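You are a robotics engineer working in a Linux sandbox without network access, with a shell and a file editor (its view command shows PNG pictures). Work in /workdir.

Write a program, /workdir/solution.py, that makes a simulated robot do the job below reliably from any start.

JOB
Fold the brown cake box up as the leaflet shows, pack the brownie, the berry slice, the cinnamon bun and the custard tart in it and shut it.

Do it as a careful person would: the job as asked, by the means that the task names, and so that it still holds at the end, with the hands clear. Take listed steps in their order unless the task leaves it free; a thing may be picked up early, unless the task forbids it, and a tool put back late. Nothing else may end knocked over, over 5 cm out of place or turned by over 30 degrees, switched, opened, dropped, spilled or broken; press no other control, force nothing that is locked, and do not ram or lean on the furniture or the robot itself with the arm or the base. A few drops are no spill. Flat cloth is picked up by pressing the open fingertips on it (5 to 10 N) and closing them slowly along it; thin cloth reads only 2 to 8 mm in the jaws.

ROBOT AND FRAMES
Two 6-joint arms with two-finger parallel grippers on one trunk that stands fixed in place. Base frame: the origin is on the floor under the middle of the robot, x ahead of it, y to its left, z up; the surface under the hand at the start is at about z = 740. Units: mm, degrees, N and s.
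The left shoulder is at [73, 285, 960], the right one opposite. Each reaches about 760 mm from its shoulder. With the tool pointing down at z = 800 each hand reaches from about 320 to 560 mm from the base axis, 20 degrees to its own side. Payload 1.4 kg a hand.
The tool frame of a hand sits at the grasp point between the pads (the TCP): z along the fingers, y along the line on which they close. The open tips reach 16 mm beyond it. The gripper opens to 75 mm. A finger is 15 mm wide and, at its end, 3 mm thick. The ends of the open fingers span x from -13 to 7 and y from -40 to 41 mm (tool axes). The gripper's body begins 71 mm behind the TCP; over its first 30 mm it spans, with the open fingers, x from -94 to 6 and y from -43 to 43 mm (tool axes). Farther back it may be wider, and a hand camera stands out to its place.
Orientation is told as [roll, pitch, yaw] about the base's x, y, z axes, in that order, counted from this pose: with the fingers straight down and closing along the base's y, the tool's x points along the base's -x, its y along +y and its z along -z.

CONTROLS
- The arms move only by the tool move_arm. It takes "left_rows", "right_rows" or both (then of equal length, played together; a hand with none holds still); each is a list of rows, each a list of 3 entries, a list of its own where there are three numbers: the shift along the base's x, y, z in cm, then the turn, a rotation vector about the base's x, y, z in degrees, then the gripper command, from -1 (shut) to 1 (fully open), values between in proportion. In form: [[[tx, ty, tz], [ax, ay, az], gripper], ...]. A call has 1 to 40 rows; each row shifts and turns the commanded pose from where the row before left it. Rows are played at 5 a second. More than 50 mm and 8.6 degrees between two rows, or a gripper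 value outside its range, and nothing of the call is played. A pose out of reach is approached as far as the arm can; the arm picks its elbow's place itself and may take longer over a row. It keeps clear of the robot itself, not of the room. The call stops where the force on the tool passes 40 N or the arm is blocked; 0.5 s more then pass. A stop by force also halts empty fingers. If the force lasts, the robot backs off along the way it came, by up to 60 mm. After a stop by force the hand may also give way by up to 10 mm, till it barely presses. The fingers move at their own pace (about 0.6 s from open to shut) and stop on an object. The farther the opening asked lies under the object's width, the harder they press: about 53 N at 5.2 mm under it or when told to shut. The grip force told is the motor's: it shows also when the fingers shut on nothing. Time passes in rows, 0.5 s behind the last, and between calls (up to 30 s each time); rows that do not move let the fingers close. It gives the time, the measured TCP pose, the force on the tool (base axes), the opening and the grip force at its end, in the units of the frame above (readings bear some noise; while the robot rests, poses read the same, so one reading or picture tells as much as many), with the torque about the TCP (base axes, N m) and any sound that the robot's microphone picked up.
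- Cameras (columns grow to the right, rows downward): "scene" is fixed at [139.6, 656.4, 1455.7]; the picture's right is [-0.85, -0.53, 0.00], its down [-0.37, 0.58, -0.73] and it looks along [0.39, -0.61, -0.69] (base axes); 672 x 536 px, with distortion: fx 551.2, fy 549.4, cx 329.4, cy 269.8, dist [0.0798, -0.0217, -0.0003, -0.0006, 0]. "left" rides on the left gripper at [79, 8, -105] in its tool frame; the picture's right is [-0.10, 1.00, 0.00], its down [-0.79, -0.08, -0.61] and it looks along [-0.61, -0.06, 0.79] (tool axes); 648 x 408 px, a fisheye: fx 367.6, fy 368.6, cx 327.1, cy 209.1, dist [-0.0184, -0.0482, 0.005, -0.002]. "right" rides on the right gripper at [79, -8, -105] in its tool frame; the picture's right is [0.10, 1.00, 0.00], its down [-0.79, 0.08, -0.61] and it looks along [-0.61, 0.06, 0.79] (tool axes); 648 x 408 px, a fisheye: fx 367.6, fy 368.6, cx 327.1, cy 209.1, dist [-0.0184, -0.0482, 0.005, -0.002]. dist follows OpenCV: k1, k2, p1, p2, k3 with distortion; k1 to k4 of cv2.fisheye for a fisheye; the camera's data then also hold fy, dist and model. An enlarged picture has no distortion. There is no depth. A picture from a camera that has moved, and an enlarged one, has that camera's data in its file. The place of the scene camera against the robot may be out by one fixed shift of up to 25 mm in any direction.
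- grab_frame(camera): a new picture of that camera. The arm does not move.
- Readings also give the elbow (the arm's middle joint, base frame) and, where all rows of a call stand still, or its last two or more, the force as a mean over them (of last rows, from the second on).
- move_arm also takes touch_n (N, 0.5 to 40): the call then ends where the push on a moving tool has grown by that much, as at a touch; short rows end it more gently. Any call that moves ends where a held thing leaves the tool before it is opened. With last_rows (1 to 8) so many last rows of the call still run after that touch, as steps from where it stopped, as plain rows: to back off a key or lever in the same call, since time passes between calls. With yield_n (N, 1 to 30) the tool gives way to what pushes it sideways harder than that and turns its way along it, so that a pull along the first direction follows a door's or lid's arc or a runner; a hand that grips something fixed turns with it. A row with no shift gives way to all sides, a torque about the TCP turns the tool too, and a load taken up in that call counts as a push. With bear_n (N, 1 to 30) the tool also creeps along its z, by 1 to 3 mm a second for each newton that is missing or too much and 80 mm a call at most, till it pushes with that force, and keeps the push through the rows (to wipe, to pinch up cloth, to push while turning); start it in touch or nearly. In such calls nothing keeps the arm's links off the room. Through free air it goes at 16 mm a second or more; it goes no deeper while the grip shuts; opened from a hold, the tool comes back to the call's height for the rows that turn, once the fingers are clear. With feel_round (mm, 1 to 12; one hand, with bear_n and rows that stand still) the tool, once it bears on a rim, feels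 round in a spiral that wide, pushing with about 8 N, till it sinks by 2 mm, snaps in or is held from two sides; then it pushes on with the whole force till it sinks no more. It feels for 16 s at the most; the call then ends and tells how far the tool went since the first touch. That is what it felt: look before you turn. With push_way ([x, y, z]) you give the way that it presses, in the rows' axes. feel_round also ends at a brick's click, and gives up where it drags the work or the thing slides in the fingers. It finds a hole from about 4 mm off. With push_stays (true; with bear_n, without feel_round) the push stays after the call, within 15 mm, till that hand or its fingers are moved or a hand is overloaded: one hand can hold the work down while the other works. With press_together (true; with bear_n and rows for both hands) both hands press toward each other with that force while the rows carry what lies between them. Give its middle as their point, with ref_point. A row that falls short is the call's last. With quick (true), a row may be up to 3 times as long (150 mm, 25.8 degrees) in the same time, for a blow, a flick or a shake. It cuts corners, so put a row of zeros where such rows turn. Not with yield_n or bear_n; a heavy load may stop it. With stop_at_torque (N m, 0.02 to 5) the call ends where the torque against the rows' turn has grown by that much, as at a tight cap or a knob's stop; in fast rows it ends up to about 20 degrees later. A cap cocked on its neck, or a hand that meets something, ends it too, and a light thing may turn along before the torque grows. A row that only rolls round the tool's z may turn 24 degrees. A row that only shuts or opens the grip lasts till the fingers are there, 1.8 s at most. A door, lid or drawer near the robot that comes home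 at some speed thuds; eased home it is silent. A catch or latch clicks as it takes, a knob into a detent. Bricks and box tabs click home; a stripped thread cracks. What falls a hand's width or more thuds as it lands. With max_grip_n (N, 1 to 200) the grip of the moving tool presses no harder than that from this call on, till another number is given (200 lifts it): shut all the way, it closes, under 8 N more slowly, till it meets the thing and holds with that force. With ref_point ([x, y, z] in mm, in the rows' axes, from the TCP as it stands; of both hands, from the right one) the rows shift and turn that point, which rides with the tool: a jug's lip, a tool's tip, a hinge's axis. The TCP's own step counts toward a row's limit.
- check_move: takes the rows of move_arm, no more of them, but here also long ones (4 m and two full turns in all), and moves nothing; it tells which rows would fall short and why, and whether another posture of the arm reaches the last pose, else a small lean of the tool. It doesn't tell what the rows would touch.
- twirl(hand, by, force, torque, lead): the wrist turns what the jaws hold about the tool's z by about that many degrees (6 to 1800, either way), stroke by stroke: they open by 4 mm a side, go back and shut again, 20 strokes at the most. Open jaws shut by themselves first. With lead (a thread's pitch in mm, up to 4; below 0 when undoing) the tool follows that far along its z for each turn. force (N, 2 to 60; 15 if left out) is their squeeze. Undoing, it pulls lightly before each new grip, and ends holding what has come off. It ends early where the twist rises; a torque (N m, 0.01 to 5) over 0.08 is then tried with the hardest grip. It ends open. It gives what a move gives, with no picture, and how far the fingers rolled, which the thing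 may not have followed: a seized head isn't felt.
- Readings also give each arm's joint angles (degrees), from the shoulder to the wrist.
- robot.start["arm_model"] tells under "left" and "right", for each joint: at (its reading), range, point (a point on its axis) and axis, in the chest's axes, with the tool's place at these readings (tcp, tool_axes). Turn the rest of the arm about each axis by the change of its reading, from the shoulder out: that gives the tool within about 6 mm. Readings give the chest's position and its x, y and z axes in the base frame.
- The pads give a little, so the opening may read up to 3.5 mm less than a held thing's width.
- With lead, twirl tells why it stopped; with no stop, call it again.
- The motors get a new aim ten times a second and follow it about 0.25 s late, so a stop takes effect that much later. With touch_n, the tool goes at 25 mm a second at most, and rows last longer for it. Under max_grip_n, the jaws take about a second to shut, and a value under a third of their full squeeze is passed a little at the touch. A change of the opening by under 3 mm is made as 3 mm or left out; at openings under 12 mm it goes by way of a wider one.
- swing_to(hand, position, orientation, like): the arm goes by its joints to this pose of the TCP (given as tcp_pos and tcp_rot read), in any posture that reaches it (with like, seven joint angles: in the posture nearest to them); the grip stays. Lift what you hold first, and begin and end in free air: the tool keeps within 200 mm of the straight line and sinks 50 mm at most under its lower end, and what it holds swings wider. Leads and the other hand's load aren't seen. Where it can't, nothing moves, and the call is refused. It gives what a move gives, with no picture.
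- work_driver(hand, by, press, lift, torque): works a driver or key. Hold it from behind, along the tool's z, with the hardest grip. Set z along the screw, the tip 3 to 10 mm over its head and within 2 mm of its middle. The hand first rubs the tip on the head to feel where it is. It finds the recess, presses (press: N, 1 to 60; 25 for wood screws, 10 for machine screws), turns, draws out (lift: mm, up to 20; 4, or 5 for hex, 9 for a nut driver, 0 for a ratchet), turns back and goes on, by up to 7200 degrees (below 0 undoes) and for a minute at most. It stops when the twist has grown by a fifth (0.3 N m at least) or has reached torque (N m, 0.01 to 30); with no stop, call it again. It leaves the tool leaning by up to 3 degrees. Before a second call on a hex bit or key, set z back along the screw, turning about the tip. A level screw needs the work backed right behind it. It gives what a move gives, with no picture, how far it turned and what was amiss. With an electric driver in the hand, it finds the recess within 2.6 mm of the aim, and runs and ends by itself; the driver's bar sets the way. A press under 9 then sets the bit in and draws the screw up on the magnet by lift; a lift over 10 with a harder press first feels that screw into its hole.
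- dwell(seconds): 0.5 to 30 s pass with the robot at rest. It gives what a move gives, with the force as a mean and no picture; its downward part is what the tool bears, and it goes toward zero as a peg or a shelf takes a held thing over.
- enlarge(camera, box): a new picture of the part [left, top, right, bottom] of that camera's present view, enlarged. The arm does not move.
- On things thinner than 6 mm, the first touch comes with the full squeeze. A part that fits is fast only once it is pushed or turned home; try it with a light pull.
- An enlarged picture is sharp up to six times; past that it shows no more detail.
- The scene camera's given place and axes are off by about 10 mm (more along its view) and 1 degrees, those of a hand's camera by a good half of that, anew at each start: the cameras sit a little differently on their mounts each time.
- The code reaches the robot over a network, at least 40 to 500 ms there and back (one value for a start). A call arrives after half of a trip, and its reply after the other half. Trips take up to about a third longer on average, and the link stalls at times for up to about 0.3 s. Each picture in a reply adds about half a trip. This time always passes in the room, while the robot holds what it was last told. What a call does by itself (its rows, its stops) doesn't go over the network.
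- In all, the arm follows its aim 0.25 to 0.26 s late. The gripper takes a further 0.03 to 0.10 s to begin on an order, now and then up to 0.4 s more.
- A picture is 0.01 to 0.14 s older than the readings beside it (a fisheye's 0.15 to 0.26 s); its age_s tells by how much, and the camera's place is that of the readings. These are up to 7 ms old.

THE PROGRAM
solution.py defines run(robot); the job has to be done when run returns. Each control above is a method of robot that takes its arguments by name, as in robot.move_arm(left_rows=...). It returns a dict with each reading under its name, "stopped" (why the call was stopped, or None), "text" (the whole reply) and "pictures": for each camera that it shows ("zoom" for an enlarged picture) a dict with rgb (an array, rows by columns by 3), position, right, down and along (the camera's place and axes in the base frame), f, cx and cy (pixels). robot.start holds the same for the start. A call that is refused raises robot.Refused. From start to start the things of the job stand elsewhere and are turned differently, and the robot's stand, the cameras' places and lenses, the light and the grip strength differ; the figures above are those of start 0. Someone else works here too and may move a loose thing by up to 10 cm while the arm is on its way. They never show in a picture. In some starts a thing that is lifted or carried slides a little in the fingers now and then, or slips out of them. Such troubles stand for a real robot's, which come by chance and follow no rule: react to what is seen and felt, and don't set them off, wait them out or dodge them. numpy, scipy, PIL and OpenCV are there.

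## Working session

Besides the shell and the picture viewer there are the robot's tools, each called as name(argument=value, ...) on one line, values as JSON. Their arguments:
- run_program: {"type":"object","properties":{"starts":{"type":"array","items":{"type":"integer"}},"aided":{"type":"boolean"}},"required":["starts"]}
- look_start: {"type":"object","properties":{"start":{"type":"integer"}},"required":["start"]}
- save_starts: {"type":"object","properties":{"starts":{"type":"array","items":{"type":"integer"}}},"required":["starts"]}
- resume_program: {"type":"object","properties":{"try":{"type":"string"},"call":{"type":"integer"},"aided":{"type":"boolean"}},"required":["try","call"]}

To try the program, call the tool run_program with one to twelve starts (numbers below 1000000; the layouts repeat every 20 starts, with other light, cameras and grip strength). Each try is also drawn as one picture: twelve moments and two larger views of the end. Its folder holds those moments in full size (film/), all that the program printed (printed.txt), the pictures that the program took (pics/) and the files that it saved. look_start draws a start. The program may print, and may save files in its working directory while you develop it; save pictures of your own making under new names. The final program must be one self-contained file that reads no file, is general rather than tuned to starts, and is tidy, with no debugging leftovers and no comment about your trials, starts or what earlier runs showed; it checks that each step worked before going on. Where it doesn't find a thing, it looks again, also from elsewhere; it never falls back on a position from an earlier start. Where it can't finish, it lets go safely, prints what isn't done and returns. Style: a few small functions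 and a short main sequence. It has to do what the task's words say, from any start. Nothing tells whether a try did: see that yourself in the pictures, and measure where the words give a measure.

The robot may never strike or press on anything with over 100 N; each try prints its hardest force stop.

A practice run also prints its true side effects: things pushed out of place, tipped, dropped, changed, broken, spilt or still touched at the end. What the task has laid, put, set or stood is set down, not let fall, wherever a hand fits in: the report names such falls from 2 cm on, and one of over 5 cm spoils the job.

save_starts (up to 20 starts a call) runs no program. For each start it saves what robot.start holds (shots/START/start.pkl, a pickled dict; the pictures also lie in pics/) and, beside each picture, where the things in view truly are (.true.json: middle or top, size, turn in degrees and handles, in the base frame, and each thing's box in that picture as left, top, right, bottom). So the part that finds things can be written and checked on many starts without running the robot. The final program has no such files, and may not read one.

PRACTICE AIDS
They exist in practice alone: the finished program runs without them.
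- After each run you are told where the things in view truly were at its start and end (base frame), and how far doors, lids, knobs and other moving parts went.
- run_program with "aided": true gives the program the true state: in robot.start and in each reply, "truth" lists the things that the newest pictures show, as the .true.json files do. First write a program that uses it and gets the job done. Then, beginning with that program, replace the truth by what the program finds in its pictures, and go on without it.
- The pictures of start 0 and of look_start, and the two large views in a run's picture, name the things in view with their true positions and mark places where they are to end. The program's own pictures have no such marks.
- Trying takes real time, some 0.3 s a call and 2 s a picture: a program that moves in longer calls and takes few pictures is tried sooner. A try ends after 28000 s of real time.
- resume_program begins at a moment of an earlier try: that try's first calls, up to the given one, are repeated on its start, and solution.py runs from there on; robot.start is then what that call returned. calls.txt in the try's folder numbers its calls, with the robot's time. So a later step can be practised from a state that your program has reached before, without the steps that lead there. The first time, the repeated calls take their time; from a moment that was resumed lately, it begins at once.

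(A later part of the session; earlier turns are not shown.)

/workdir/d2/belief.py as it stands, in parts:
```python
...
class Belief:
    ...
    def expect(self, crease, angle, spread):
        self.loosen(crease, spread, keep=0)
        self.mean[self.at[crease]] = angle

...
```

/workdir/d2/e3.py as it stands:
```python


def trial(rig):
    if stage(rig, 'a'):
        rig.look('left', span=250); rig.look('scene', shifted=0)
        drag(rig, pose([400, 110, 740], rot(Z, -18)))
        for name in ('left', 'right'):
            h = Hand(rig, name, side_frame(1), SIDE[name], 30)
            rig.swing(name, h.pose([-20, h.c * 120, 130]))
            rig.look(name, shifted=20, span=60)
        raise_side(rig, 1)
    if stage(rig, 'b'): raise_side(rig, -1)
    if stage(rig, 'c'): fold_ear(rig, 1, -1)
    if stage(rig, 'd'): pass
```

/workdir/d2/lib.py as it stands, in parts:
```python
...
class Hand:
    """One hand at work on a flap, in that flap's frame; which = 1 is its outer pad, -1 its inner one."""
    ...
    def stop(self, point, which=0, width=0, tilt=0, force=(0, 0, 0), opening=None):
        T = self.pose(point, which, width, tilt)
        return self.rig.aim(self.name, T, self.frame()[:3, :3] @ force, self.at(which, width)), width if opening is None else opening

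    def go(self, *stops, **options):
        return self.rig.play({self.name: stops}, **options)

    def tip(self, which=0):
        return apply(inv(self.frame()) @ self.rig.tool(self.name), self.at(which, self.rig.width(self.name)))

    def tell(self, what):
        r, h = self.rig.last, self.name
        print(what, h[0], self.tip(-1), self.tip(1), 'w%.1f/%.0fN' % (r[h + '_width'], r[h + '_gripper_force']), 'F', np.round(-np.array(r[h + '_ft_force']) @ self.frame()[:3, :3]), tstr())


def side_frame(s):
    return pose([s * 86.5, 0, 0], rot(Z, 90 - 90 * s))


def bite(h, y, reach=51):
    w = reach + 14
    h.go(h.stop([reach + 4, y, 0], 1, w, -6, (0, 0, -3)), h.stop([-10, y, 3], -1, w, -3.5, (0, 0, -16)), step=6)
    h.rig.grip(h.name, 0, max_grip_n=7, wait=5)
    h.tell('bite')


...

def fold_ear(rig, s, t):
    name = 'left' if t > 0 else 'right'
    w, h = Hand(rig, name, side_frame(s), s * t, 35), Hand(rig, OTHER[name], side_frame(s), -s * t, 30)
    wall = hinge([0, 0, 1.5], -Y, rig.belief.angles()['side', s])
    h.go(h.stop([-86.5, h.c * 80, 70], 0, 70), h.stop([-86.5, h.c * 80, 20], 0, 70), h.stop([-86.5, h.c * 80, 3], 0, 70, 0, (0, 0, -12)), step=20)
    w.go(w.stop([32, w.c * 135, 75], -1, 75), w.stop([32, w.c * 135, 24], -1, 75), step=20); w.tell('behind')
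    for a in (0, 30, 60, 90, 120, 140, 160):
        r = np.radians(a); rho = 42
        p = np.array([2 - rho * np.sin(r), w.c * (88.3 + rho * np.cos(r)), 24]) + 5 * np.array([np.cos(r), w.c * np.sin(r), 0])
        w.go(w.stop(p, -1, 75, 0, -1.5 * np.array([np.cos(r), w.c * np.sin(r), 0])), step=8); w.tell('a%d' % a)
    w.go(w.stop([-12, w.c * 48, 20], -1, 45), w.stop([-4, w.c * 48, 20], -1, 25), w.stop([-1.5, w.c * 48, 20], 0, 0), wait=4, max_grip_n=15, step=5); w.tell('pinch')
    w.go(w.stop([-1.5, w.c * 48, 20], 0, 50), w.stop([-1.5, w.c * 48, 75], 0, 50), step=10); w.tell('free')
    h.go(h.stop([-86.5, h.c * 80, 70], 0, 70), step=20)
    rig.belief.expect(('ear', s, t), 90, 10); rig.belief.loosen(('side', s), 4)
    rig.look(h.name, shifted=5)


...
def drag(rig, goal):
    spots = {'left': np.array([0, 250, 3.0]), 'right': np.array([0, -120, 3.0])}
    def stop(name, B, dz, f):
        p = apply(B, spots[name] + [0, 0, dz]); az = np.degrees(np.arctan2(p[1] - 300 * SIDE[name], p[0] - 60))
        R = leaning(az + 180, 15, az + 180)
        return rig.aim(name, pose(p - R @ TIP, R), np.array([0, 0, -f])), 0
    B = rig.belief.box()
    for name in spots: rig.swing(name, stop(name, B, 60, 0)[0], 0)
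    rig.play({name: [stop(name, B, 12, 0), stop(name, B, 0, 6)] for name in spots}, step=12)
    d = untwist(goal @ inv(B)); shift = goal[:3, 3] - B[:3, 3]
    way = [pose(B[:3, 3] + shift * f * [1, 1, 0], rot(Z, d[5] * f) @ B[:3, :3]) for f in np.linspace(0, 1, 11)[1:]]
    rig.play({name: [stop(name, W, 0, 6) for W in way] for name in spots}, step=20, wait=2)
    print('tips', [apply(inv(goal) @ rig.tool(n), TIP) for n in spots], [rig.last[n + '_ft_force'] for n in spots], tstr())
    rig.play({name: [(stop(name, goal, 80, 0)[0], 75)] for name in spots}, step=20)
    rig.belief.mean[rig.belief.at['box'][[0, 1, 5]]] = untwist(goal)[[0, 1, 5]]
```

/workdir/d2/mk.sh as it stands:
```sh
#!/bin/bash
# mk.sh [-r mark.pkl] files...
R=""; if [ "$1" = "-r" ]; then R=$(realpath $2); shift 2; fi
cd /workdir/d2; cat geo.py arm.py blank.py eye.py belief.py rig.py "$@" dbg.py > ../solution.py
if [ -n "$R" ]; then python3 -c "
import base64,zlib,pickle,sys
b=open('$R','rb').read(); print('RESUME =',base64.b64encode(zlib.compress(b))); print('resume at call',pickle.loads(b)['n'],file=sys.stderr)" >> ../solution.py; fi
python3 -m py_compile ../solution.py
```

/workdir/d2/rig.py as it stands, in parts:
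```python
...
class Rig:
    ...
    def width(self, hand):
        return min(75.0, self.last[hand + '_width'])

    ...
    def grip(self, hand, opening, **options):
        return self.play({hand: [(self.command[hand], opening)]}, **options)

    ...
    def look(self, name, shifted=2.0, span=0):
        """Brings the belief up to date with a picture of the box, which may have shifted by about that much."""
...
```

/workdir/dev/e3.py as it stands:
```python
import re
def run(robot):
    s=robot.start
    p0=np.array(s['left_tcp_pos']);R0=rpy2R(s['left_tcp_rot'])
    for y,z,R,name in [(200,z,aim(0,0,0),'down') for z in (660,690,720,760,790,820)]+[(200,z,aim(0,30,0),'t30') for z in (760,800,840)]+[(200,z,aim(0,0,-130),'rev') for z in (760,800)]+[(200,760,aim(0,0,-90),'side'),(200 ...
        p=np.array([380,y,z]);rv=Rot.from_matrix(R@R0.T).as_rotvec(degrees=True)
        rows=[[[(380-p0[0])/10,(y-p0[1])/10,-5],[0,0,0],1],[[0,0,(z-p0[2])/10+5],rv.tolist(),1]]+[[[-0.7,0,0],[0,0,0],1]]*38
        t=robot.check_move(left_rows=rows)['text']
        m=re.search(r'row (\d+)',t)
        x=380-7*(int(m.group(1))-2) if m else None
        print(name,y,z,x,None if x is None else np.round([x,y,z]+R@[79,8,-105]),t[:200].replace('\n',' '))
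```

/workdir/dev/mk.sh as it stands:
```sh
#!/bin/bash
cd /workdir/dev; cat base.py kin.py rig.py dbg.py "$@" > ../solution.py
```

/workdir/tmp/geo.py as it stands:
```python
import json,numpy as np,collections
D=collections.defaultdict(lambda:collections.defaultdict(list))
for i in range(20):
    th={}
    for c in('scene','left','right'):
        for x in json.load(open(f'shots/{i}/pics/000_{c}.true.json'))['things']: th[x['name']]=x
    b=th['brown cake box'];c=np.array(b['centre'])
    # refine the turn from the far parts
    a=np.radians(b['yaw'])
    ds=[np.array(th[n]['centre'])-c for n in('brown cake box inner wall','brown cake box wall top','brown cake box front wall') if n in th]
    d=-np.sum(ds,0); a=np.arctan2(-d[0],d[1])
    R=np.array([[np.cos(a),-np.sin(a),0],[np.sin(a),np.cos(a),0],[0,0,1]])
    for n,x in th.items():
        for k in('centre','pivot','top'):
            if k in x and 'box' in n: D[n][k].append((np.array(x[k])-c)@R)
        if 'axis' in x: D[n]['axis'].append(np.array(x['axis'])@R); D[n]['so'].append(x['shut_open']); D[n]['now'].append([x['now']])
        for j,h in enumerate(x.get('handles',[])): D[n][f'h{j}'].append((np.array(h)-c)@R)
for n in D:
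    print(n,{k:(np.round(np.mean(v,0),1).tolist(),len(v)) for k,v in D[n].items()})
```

```bash
cd /workdir && python3 - <<'EOF'
s=open('d2/lib.py').read()
i=s.index("def bite("); j=s.index("def fold_ear(")
s=s[:i]+'''def bite(h, y, angle):
    reach = 51.2 * np.cos(np.radians(angle)) + 1.5 * np.sin(np.radians(angle))
    w = reach + 14
    h.go(h.stop([reach + 4, y, 0], 1, w, -6, (0, 0, -2)), h.stop([-10, y, 3], -1, w, -3, (0, 0, -3)), h.stop([-10, y, 3], -1, w, -3, (0, 0, -15)), step=8)
    h.rig.grip(h.name, 0, max_grip_n=7, wait=5)
    h.tell('bite')


def tilt(h, y, by):
    h.go(h.stop([h.tip(-1)[0], y, 3], -1, h.rig.width(h.name), by, (0, 0, -15), 0), turn=4)
    h.tell('tilt')


def let_go(h, y):
    h.go((h.rig.command[h.name], 70), h.stop([-12, y, 14], -1, 70), step=10)


def raise_side(rig, s):
    a, b = Hand(rig, 'left', side_frame(s), s, 28), Hand(rig, 'right', side_frame(s), -s, 30)
    for h in (a, b):
        h.go(h.stop([57, h.c * 72, 75], 1, 66), h.stop([57, h.c * 72, 20], 1, 66, -5))
        rig.look(h.name, shifted=3)
    bite(a, a.c * 72, 0); tilt(a, a.c * 72, 4)
    bite(b, b.c * 72, 7); let_go(a, a.c * 72); tilt(b, b.c * 72, 25)
    bite(a, a.c * 72, 32); let_go(b, b.c * 72); tilt(a, a.c * 72, 18)
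    bite(b, b.c * 72, 53)
    a.go((rig.command[a.name], 70), a.stop([-12, a.c * 72, 14], -1, 70), a.stop([-12, a.c * 90, 70], -1, 70), a.stop([-60, a.c * 150, 120], -1, 70), step=25)
    y = b.c * 72
    b.go(*[b.stop([-2, y, 3], -1, w, 0, (0, 0, -12)) for w in (24, 16, 7)], max_grip_n=30, wait=2); b.tell('close')
    b.lean = 20
    for t in (15, 30, 45, 52):
        b.go(b.stop([-3, y, 4], -1, 7, t, (0, 0, -12)), turn=5); b.tell('fork')
    b.go(b.stop([-3, y, 4], -1, 7, 10, (0, 0, -8)), turn=6); b.tell('back')
    b.lean = 30
    b.go(b.stop([-6, y, 8], -1, 45, 0), b.stop([-6, y, 70], -1, 60, 0), step=15); b.tell('free')
    rig.belief.expect(('side', s), 68, 8)
    rig.look(a.name, shifted=5); rig.look(b.name)


'''+s[j:]
s=s.replace("h.stop([-86.5, h.c * 80, 20], 0, 70), h.stop","h.stop([-86.5, h.c * 80, 3], 0, 70, 0, (0, 0, -2)), h.stop")
s=s.replace("'left': np.array([0, 250, 3.0]), 'right': np.array([0, -120, 3.0])","'left': np.array([76, 306, 3.0]), 'right': np.array([-74, -188, 3.0])")
open('d2/lib.py','w').write(s)
EOF
d2/mk.sh lib.py e3.py
```

```text
(no output)
```

run_program(starts=[30], aided=true)

```text
start 30: the program ran to its end; ended at 172 s after 78 calls; force stops 0; side effects: none; picture: runs/025_start30/film.png
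truly, at the start (base frame, mm): brown cake box middle [368.0, 164.0, 741.0], turned 2.0 degrees; brownie middle [612.0, -214.0, 759.0], turned -116.0 degrees; brown cake box inside top [368.0, 166.0, 743.0], turned 2.0 degrees; berry slice middle [570.0, -293.0, 759.0], turned -122.0 degrees; cinnamon bun middle [529.0, -170.0, 761.0], turned -99.0 degrees; custard tart middle [488.0, -248.0, 759.0], turned -119.0 degrees; brown cake box front wall middle [372.0, 47.0, 741.0], turned to -0.0 degrees (shut 90.0, open 0.0); brown cake box left front ear middle [260.0, 43.0, 741.0], turned to -0.0 degrees (shut 90.0, open 0.0); brown cake box wall top middle [373.0, 18.0, 741.0], turned to -0.0 degrees (shut 90.0, open 0.0); brown cake box left side middle [256.0, 160.0, 741.0], turned to 0.0 degrees (shut 90.0, open 0.0); brown cake box inner wall middle [374.0, -10.0, 741.0], turned to -0.0 degrees (shut 90.0, open 0.0); brown cake box right front ear middle [484.0, 51.0, 741.0], turned to -0.0 degrees (shut 90.0, open 0.0); brown cake box right side middle [480.0, 168.0, 741.0], turned to 0.0 degrees (shut 90.0, open 0.0); brown cake box back wall middle [364.0, 282.0, 741.0], turned to -0.0 degrees (shut 90.0, open 0.0); brown cake box left back ear middle [252.0, 277.0, 741.0], turned to 0.0 degrees (shut 90.0, open 0.0); brown cake box right back ear middle [476.0, 285.0, 741.0], turned to 0.0 degrees (shut 90.0, open 0.0)
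truly, at the end (base frame, mm): brown cake box middle [380.0, 149.0, 742.0], turned -15.0 degrees; brownie middle [612.0, -214.0, 759.0], turned -116.0 degrees; brown cake box inside top [380.0, 151.0, 743.0], turned -15.0 degrees; berry slice middle [570.0, -293.0, 759.0], turned -122.0 degrees; cinnamon bun middle [529.0, -170.0, 761.0], turned -99.0 degrees; custard tart middle [488.0, -248.0, 759.0], turned -119.0 degrees; brown cake box back wall middle [410.0, 262.0, 742.0], turned to 0.0 degrees (shut 90.0, open 0.0); brown cake box right side middle [488.0, 120.0, 742.0], turned to 0.0 degrees (shut 90.0, open 0.0); brown cake box right front ear middle [458.0, 7.0, 742.0], turned to 0.3 degrees (shut 90.0, open 0.0); brown cake box right back ear middle [518.0, 233.0, 742.0], turned to 0.5 degrees (shut 90.0, open 0.0); brown cake box front wall middle [350.0, 36.0, 742.0], turned to 0.0 degrees (shut 90.0, open 0.0); brown cake box left back ear middle [301.0, 291.0, 742.0], turned to 0.6 degrees (shut 90.0, open 0.0); brown cake box wall top middle [342.0, 8.0, 742.0], turned to -0.0 degrees (shut 90.0, open 0.0); brown cake box left side middle [271.0, 178.0, 742.0], turned to 0.0 degrees (shut 90.0, open 0.0); brown cake box lid middle [439.0, 371.0, 742.0], turned to -0.0 degrees (shut 90.0, open 0.0); brown cake box inner wall middle [335.0, -20.0, 742.0], turned to -0.0 degrees (shut 90.0, open 0.0)
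truly, parts that move: brown cake box front wall turns from 90 (shut) to 0 (open) degrees: -0 at the start, -0 to -0 on the way, 0 at the end; brown cake box left front ear turns from 90 (shut) to 0 (open) degrees: -0 at the start, -0 to 0.1 on the way, 0.1 at the end; brown cake box wall top turns from 90 (shut) to 0 (open) degrees: -0 at the start, -0 to -0 on the way, -0 at the end; brown cake box left side turns from 90 (shut) to 0 (open) degrees: 0 at the start, -0.1 to 5.9 on the way, 0 at the end; brown cake box inner wall turns from 90 (shut) to 0 (open) degrees: -0 at the start, -0 to -0 on the way, -0 at the end; brown cake box right front ear turns from 90 (shut) to 0 (open) degrees: -0 at the start, -0 to 0.3 on the way, 0.3 at the end; brown cake box right side turns from 90 (shut) to 0 (open) degrees: 0 at the start, -0.1 to 0.5 on the way, 0 at the end; brown cake box back wall turns from 90 (shut) to 0 (open) degrees: -0 at the start, -0 to -0 on the way, 0 at the end
 l [ -0.3 -74.1   2.1] [ 55.6 -73.5   5.6] w56.1/7N F [ -1.   1. -13.] T[384 147 741 -15.0 side-=6]
bite r [-7.5 78.6  0.8] [56.6 78.4 -2.6] w64.2/7N F [ -2.  -5. -20.] T[384 147 741 -15.0 side-=6]
tilt r [-1.8 77.3  2.8] [35.5 76.6 19.1] w40.7/0N F [  4.  -2. -13.] T[382 147 741 -15.0 ]
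bite l [ 12.2 -72.2   2.1] [ 50.8 -71.4   2.3] w38.6/5N F [ -1.   2. -21.] T[380 146 742 -16.0 ]
tilt l [ 17.4 -72.1   3.2] [ 34.1 -72.2   8.2] w17.5/0N F [ -0.  -1. -10.] T[379 147 741 -16.0 ]
bite r [ 2.8 75.4  1.3] [45.8 75.5  1. ] w43.0/5N F [ -1.  -5. -21.] T[376 149 742 -15.0 ]
close r [ 3.  75.1  2. ] [13.8 75.1  2.3] w10.8/0N F [ -2.  -2. -16.] T[376 149 742 -15.0 ]
fork r [ 2.8 74.4  2.9] [10.  74.4  4.9] w7.4/0N F [ -1.  -0. -11.] T[376 149 742 -15.0 ]
fork r [ 2.4 74.6  3. ] [ 8.8 74.5  6.8] w7.4/0N F [ -2.  -1. -10.] T[376 149 742 -15.0 ]
fork r [ 1.8 74.5  3.6] [ 6.8 74.5  8.7] w7.1/0N F [-3. -3. -9.] T[376 149 742 -15.0 ]
fork r [ 1.6 74.   3.9] [ 5.7 74.   9.4] w6.9/0N F [ 1.  3. -9.] T[376 149 742 -15.0 ]
back r [ 2.6 74.2  3.6] [10.1 74.2  5.1] w7.6/0N F [-0.  1. -8.] T[376 149 742 -15.0 ]
free r [-6.1 70.6 68.7] [54.2 70.7 68.7] w60.3/0N F [ 1. -0.  2.] T[380 149 742 -15.0 ]
  v063 left 77/157 B[356 146 737.8 -13.7 side-=78 side+=50] T[380 149 742 -15.0 ]
  v064 right 65/173 B[372 149 738.4 -14.6 side-=69 side+=50] T[380 149 742 -15.0 ]
== mark c call 65 150s T[380 149 742 -15.0 ]
behind r [  32.7 -132.7   26.4] [ 107.7 -133.    26.7] w75.0/0N F [-1. -1.  0.] T[380 149 741 -15.0 ]
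a0 r [   0.2 -131.1   21.3] [  75.2 -130.5   19.8] w75.0/0N F [-2. -2.  1.] T[380 149 741 -15.0 ]
a30 r [ -21.1 -126.7   23.2] [  53.8 -126.    21.6] w75.0/0N F [-2. -1.  1.] T[380 149 741 -15.0 ]
a60 r [ -36.2 -110.6   23.1] [  38.8 -110.    22.5] w75.0/0N F [-2. -1.  0.] T[380 149 741 -15.0 ]
a90 r [-40.2 -87.3  26.9] [ 34.8 -86.9  27.1] w75.0/0N F [ 1.  2. -0.] T[380 149 741 -15.0 ]
a120 r [-34.9 -65.4  26.6] [ 40.1 -65.1  27.7] w75.0/0N F [ 1.  3. -1.] T[380 149 741 -15.0 ]
a140 r [-24.3 -53.1  28.3] [ 50.6 -53.   30.2] w75.0/0N F [ 1.  2. -0.] T[380 149 741 -15.0 ]
a160 r [-12.3 -45.4  27.2] [ 62.7 -46.   28.8] w75.0/0N F [2. 3. 0.] T[380 149 741 -15.0 ]
pinch r [-18.6 -46.5  20.5] [ 14.3 -46.4  20.5] w32.9/0N F [ 0. -0.  1.] T[380 149 741 -15.0 ]
free r [-27.  -47.5  73.6] [ 22.9 -47.4  73.6] w49.9/0N F [-1. -1.  0.] T[380 149 741 -15.0 ]
  v077 left 37/102 B[379 147 738.5 -16.0 side-=79 side+=50 ear+-=90] T[380 149 742 -15.0 ]
== mark d call 78 172s T[380 149 742 -15.0 ]
```

```bash
cd /workdir; wc -l d2/*.py; cat d2/mk.sh; cat d2/geo.py d2/arm.py d2/blank.py
```

```text
   87 d2/arm.py
   87 d2/belief.py
   95 d2/blank.py
   68 d2/dbg.py
   47 d2/e1.py
   52 d2/e2.py
   14 d2/e3.py
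   88 d2/eye.py
   98 d2/geo.py
  121 d2/lib.py
   25 d2/off.py
  131 d2/rig.py
  913 total
#!/bin/bash
# mk.sh [-r mark.pkl] files...
R=""; if [ "$1" = "-r" ]; then R=$(realpath $2); shift 2; fi
cd /workdir/d2; cat geo.py arm.py blank.py eye.py belief.py rig.py "$@" dbg.py > ../solution.py
if [ -n "$R" ]; then python3 -c "
import base64,zlib,pickle,sys
b=open('$R','rb').read(); print('RESUME =',base64.b64encode(zlib.compress(b))); print('resume at call',pickle.loads(b)['n'],file=sys.stderr)" >> ../solution.py; fi
python3 -m py_compile ../solution.py
import re

import cv2
import numpy as np
from scipy.spatial.transform import Rotation

X, Y, Z = np.eye(3)
DOWN = np.diag([-1.0, 1.0, -1.0])
inv = np.linalg.inv


def unit(v):
    return np.asarray(v, float) / (np.linalg.norm(v, axis=-1, keepdims=True) + 1e-12)


def pose(p=(0, 0, 0), R=np.eye(3)):
    T = np.eye(4)
    T[:3, :3], T[:3, 3] = R, p
    return T


def rot(axis, deg):
    return cv2.Rodrigues(unit(axis) * np.radians(deg))[0]


def hinge(at, axis, deg):
    """The motion that turns things about a line."""
    R = rot(axis, deg)
    return pose(np.asarray(at, float) - R @ at, R)


def twist(x):
    """The small motion given by a shift (mm) and a rotation vector (degrees)."""
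    return pose(x[:3], cv2.Rodrigues(np.radians(x[3:6]))[0])


def untwist(T):
    return np.r_[T[:3, 3], Rotation.from_matrix(T[:3, :3]).as_rotvec(degrees=True)]


def apply(T, P):
    return np.asarray(P, float) @ T[:3, :3].T + T[:3, 3]


def camera_pose(pic):
    return pose(pic['position'], np.column_stack([pic['right'], pic['down'], pic['along']]))


def project(pic, P):
    """Pixels of points given in the camera's axes."""
    k, r = pic['dist'], np.hypot(P[..., 0], P[..., 1]) + 1e-9
    if pic['model'] == 'fisheye':
        t = np.minimum(np.arctan2(r, P[..., 2]), 1.3)
        d = t * (1 + k[0] * t**2 + k[1] * t**4 + k[2] * t**6 + k[3] * t**8)
    else:
        t = r / np.maximum(P[..., 2], r / 1.3)
        d = t * (1 + k[0] * t**2 + k[1] * t**4 + k[4] * t**6)
    return P[..., :2] * (d / r)[..., None] * [pic['f'], pic['fy']] + [pic['cx'], pic['cy']]


def rays(pic, uv):
    """Unit rays, in the camera's axes, through these pixels."""
    t = np.linspace(0, 1.28 if pic['model'] == 'fisheye' else 0.9, 300)
    reach = (project(pic, np.c_[np.sin(t), 0 * t, np.cos(t)])[:, 0] - pic['cx']) / pic['f']
    xy = (np.asarray(uv, float) - [pic['cx'], pic['cy']]) / [pic['f'], pic['fy']]
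    r = np.linalg.norm(xy, axis=-1, keepdims=True) + 1e-9
    a = np.interp(r, np.maximum.accumulate(reach), t)
    return np.concatenate([xy / r * np.sin(a), np.cos(a)], -1)


def sample(img, uv):
    uv = np.asarray(uv, np.float32)
    flat = uv.reshape(len(uv), -1, 2)
    out = cv2.remap(img, flat[..., 0], flat[..., 1], cv2.INTER_LINEAR, borderMode=cv2.BORDER_REPLICATE)
    return out.reshape(uv.shape[:-1] + img.shape[2:])


def along(line, step):
    """Evenly spaced points on a polyline, and its direction at each."""
    pts, ways = [], []
    for a, b in zip(line[:-1], line[1:]):
        n = max(1, round(np.linalg.norm(b - a) / step))
        pts += [a + (b - a) * (i + 0.5) / n for i in range(n)]
        ways += [unit(b - a)] * n
    return np.array(pts), np.array(ways)


def image_normals(pic, P, ways):
    uv = project(pic, P)
    t = project(pic, P + 0.1 * ways) - uv
    return uv, t[:, ::-1] * [1, -1] / (np.linalg.norm(t, axis=1, keepdims=True) + 1e-12)


def best_step(response, s):
    """Place and height of the peak in each row, where nearer peaks count for more."""
    i = np.argmax((response * (1 - 0.4 * np.abs(s) / s[-1]))[:, 1:-1], axis=1) + 1
    a, b, c = (response[np.arange(len(i)), i + k] for k in (-1, 0, 1))
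    return s[i] + np.clip((a - c) / np.minimum(2 * (a - 2 * b + c), -1e-6), -1, 1), b


# ---------------------------------------------------------------- the arms

SIDE = {'left': 1, 'right': -1}
OTHER = {'left': 'right', 'right': 'left'}
LOW, HIGH = np.array([-148, -88, 2, -88, 2, -118.0]), np.array([173, 118, 175, 88, 178, 118.0])
STIFFNESS = np.array([4000, 6000, 6000, 350, 330, 200.0])  # N mm a degree
UPPER, FORE, CRANK, WRIST = 264.0, 245.0, 60.0, 74.0
TCP = np.array([44.0, 0, 166.3])


def chain(hand, q):
    """The tool's pose, and a point and the axis of each joint."""
    s, q = SIDE[hand], np.radians(q)
    e = np.array([np.cos(q[0]), -s * np.sin(q[0]), 0])
    n, foot = np.array([-e[1], e[0], 0]), np.array([60.0, 300.0 * s, 960.0])
    upper, fore, crank, d, up = (np.sin(a) * e + np.cos(a) * Z for a in (q[1], q[1] + q[2], q[1] + q[2] - np.pi / 2, q[1:4].sum(), q[1:4].sum() - np.pi / 2))
    shoulder = foot + 20 * e
    elbow = shoulder + UPPER * upper
    wrist = elbow + FORE * fore + CRANK * crank
    centre, b = wrist + WRIST * d, s * (q[4] - np.pi / 2)
    z = np.cos(b) * d + np.sin(b) * n
    y0 = np.cos(b) * n - np.sin(b) * d
    y, x = np.cos(q[5]) * y0 - s * np.sin(q[5]) * up, -np.cos(q[5]) * up - s * np.sin(q[5]) * y0
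    R = np.column_stack([x, y, z])
    return pose(centre + R @ TCP, R), np.array([foot, shoulder, elbow, wrist, centre, centre]), np.array([-s * Z, n, n, n, s * up, -s * z])


def fk(hand, q):
    return chain(hand, q)[0]


def ik(hand, T):
    """The joint angles for a pose of the tool; NaN where it is out of reach."""
    s, R = SIDE[hand], T[:3, :3]
    w = T[:3, 3] - R @ TCP - [60, 300 * s, 960]
    turn = np.arctan2(w[1], w[0])
    e, n = np.array([np.cos(turn), np.sin(turn), 0]), np.array([-np.sin(turn), np.cos(turn), 0])
    pitch, b = np.arctan2(-R[2, 2], R[:, 2] @ e), np.arcsin(np.clip(R[:, 2] @ n, -1, 1))
    pitch += 2 * np.pi * (pitch < -2)
    d, up = np.cos(pitch) * e - np.sin(pitch) * Z, np.sin(pitch) * e + np.cos(pitch) * Z
    r, h = (w - WRIST * d) @ e - 20, w[2] - WRIST * d[2]
    far, fore = np.hypot(r, h), np.hypot(FORE, CRANK)
    if not 30 < far < UPPER + fore - 1:
        return np.full(6, np.nan)
    a1 = np.arctan2(h, r) + np.arccos((UPPER**2 + far**2 - fore**2) / (2 * UPPER * far))
    a2 = np.arctan2(h - UPPER * np.sin(a1), r - UPPER * np.cos(a1)) - np.arctan2(CRANK, FORE)
    roll = np.arctan2(R[:, 1] @ up, R[:, 1] @ (np.cos(b) * n - np.sin(b) * d))
    return np.degrees([-s * turn, np.pi / 2 - a1, a1 - a2, pitch + a2, np.pi / 2 + s * b, -s * roll])


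def torques(hand, q, force, at):
    """Joint torques (N mm) for a force at a point of the tool."""
    T, points, axes = chain(hand, q)
    return np.cross(axes, apply(T, at) - points) @ force


def hand_balls(hand, width):
    """Balls (x, y, z, radius) that cover the gripper, in the tool's frame."""
    finger = np.array([[0, 1.5, 12, 5], [-6, 2.5, 0, 9], [-8, 4, -18, 12], [-6, 9, -40, 14], [-30, 7, -38, 13], [-8, 11, -60, 16], [-38, 10, -60, 15], [-70, 8, -64, 14]])
    half = np.vstack([finger + [0, width / 2, 0, 0], [[x, 28, -88, 24] for x in (-12, -45, -78)]])
    middle = [[-44, 0, z, 33] for z in (-115, -145, -170)] + [[-88, 0, -115, 22], [79, 8 * SIDE[hand], -108, 22], [45, 0, -125, 12], [12, 0, -135, 12]]
    return np.vstack([half, half * [1, -1, 1, 1], middle])


def balls(hand, q, width):
    """Balls that cover the gripper and the arm, in the base frame."""
    T, (_, shoulder, elbow, wrist, centre, _), axes = chain(hand, q)
    b, up = hand_balls(hand, width), SIDE[hand] * axes[4]
    b[:, :3] = apply(T, b[:, :3])
    links = [centre + 45 * up, (centre + wrist) / 2 + 25 * up, *np.linspace(wrist, elbow, 6), *np.linspace(elbow, shoulder, 5)[1:4]]
    return np.vstack([b, np.c_[links, [36, 34, 40] + [42] * 8]])


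def gap(a, b):
    return (np.linalg.norm(a[:, None, :3] - b[None, :, :3], axis=2) - a[:, None, 3] - b[None, :, 3]).min()


def chest_gap(b):
    beyond = np.maximum(0, np.maximum([-100, -440, 780] - b[:-3, :3], b[:-3, :3] - [160, 440, 838]))
    return (np.linalg.norm(beyond, axis=1) - b[:-3, 3]).min()


def margin(q):
    """Degrees to the nearest end of a joint's range."""
    return np.nan_to_num(np.minimum(q - LOW, HIGH - q).min(), nan=-99)


# ---------------------------------------------------------------- the box
# The box's frame lies on the table under the middle of its floor: x toward the right side, y toward the lid.

CARD = 3.0


def blank_panels():
    """name: (parent, a point of the crease, the crease's axis, outline) on the flat blank."""
    def both(*half):
        return list(half) + [(-u, v) for u, v in half[::-1]]

    panels = {'floor': (None, None, None, both((86.5, -91.5), (86.5, 91.5))),
              'front': ('floor', (0, -91.5), -X, both((87.9, -142.5), (87.9, -91.5))),
              'rim': ('front', (0, -142.5), -X, both((83.7, -149.5), (83.7, -142.5))),
              'inner': ('rim', (0, -149.5), -X, both((80.9, -197.1), (83.5, -149.5))),
              'back': ('floor', (0, 91.5), X, both((86.6, 91.5), (86.6, 142.8))),
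              'lid': ('back', (0, 142.8), X, both((82.8, 142.8), (82.8, 315.8))),
              'tuck': ('lid', (0, 315.8), X, both((77.3, 315.8), (65.9, 358.5)))}
    ear = [(90, 88.3), (135.8, 88.3), (135.8, 127.3), (125.4, 147), (90, 147)]
    wing = [(82.3, 148.9), (91.7, 151), (100.7, 156.6), (108.6, 166.7), (125.5, 196.6), (125.5, 292.4), (82.3, 309.1)]
    for s in (-1, 1):
        def mirror(outline, t=1):
            return [(s * u, t * v) for u, v in outline][::s * t]

        side = mirror([(86.5, -88.3), (137.7, -88.3), (137.7, 88.3), (86.5, 88.3)])
        panels['side', s] = ('floor', (s * 86.5, 0), -s * Y, side)
        panels['ear', s, -1] = (('side', s), (0, -88.3), -X, mirror(ear, -1))
        panels['ear', s, 1] = (('side', s), (0, 88.3), X, mirror(ear))
        panels['wing', s] = ('lid', (s * 82.3, 0), -s * Y, mirror(wing))
        panels['tab', s] = ('inner', (0, -197.1), -X, mirror([(32.1, -199.9), (63.3, -199.9), (64.8, -197.1), (30.2, -197.1)]))
    return panels


PANELS = blank_panels()


def folded(angles):
    """For each panel the motion that takes it from the flat blank to its place at these crease angles."""
    places = {}
    for name, (parent, at, axis, _) in PANELS.items():
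        places[name] = places[parent] @ hinge([*at, CARD / 2], axis, angles.get(name, 0)) if parent else np.eye(4)
    return places


def panel_shape(outline):
    """A panel's bounding planes, and points and directions along its edges."""
    o = np.array(outline + outline[:1], float)
    out = np.array([unit([b[1] - a[1], a[0] - b[0], 0]) for a, b in zip(o, o[1:])])
    planes = np.vstack([np.c_[out, -(out[:, :2] * o[:-1]).sum(1)], [[0, 0, 1, -CARD]], [[0, 0, -1, 0]] * (9 - len(o))])
    edges = [along(np.c_[o, np.full(len(o), z)], 7) for z in (0, CARD)]
    return planes, np.vstack([e[0] for e in edges]), np.vstack([e[1] for e in edges])


SHAPES = {name: panel_shape(panel[3]) for name, panel in PANELS.items()}
EDGE_OWNER = np.concatenate([[i] * len(shape[1]) for i, shape in enumerate(SHAPES.values())])
EDGE_POINTS, EDGE_WAYS = (np.vstack([shape[k] for shape in SHAPES.values()]) for k in (1, 2))


def cast(places, directions):
    """Distance to the first card that each ray from the origin meets, and that card's normal."""
    planes = np.array([SHAPES[name][0] @ inv(T) for name, T in places.items()], np.float32)
    slope = np.einsum('nk,pfk->npf', directions.astype(np.float32), planes[..., :3])
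    t = -planes[..., 3] / np.where(np.abs(slope) < 1e-9, 1e-9, slope)
    entries = np.where(slope < 0, t, -np.inf)
    near = entries.max(2)
    near[(near > np.where(slope < 0, np.inf, t).min(2)) | (near < 0)] = np.inf
    n, first = np.arange(len(near)), near.argmin(1)
    return near[n, first], planes[first, entries[n, first].argmax(1), :3]


def edge_points(places, which=slice(None)):
    T = np.array(list(places.values()))[EDGE_OWNER[which]]
    return np.einsum('nij,nj->ni', T[:, :3, :3], EDGE_POINTS[which]) + T[:, :3, 3], np.einsum('nij,nj->ni', T[:, :3, :3], EDGE_WAYS[which])


def visible_edges(pic, places):
    """The edge points that show in a picture: index, pixel, normal, and whether they lie on the box's outline."""
    P, ways = edge_points(places)
    uv, n = image_normals(pic, P, ways)
    rows, cols = pic['rgb'].shape[:2]
    i = np.flatnonzero((uv > 3).all(1) & (uv < [cols - 4, rows - 4]).all(1) & (P[:, 2] > 0.35 * np.linalg.norm(P, axis=1)))
    i = i[pic['clear'][uv[i, 1].astype(int), uv[i, 0].astype(int)]]
    far = np.linalg.norm(P[i], axis=1)
    i = i[cast(places, P[i] / far[:, None])[0] > far - 0.7]
    if not len(i):
        return i, uv[i], n[i], i > 0
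    (da, na), (db, nb) = (cast(places, rays(pic, uv[i] + s * n[i])) for s in (0.7, -0.7))
    wide = [np.isinf(cast(places, rays(pic, uv[i] + s * n[i]))[0]) for s in (4, -4)]
    outline = (np.isinf(da) & wide[0] & np.isfinite(db)) | (np.isinf(db) & wide[1] & np.isfinite(da))
    n[i[np.isinf(db)]] *= -1
    inside = np.isfinite(da + db) & ~wide[0] & ~wide[1] & (np.abs(np.minimum(da, 1e6) - np.minimum(db, 1e6)) > 8)
    keep = outline | inside
    return i[keep], uv[i[keep]], n[i[keep]], outline[keep]
```

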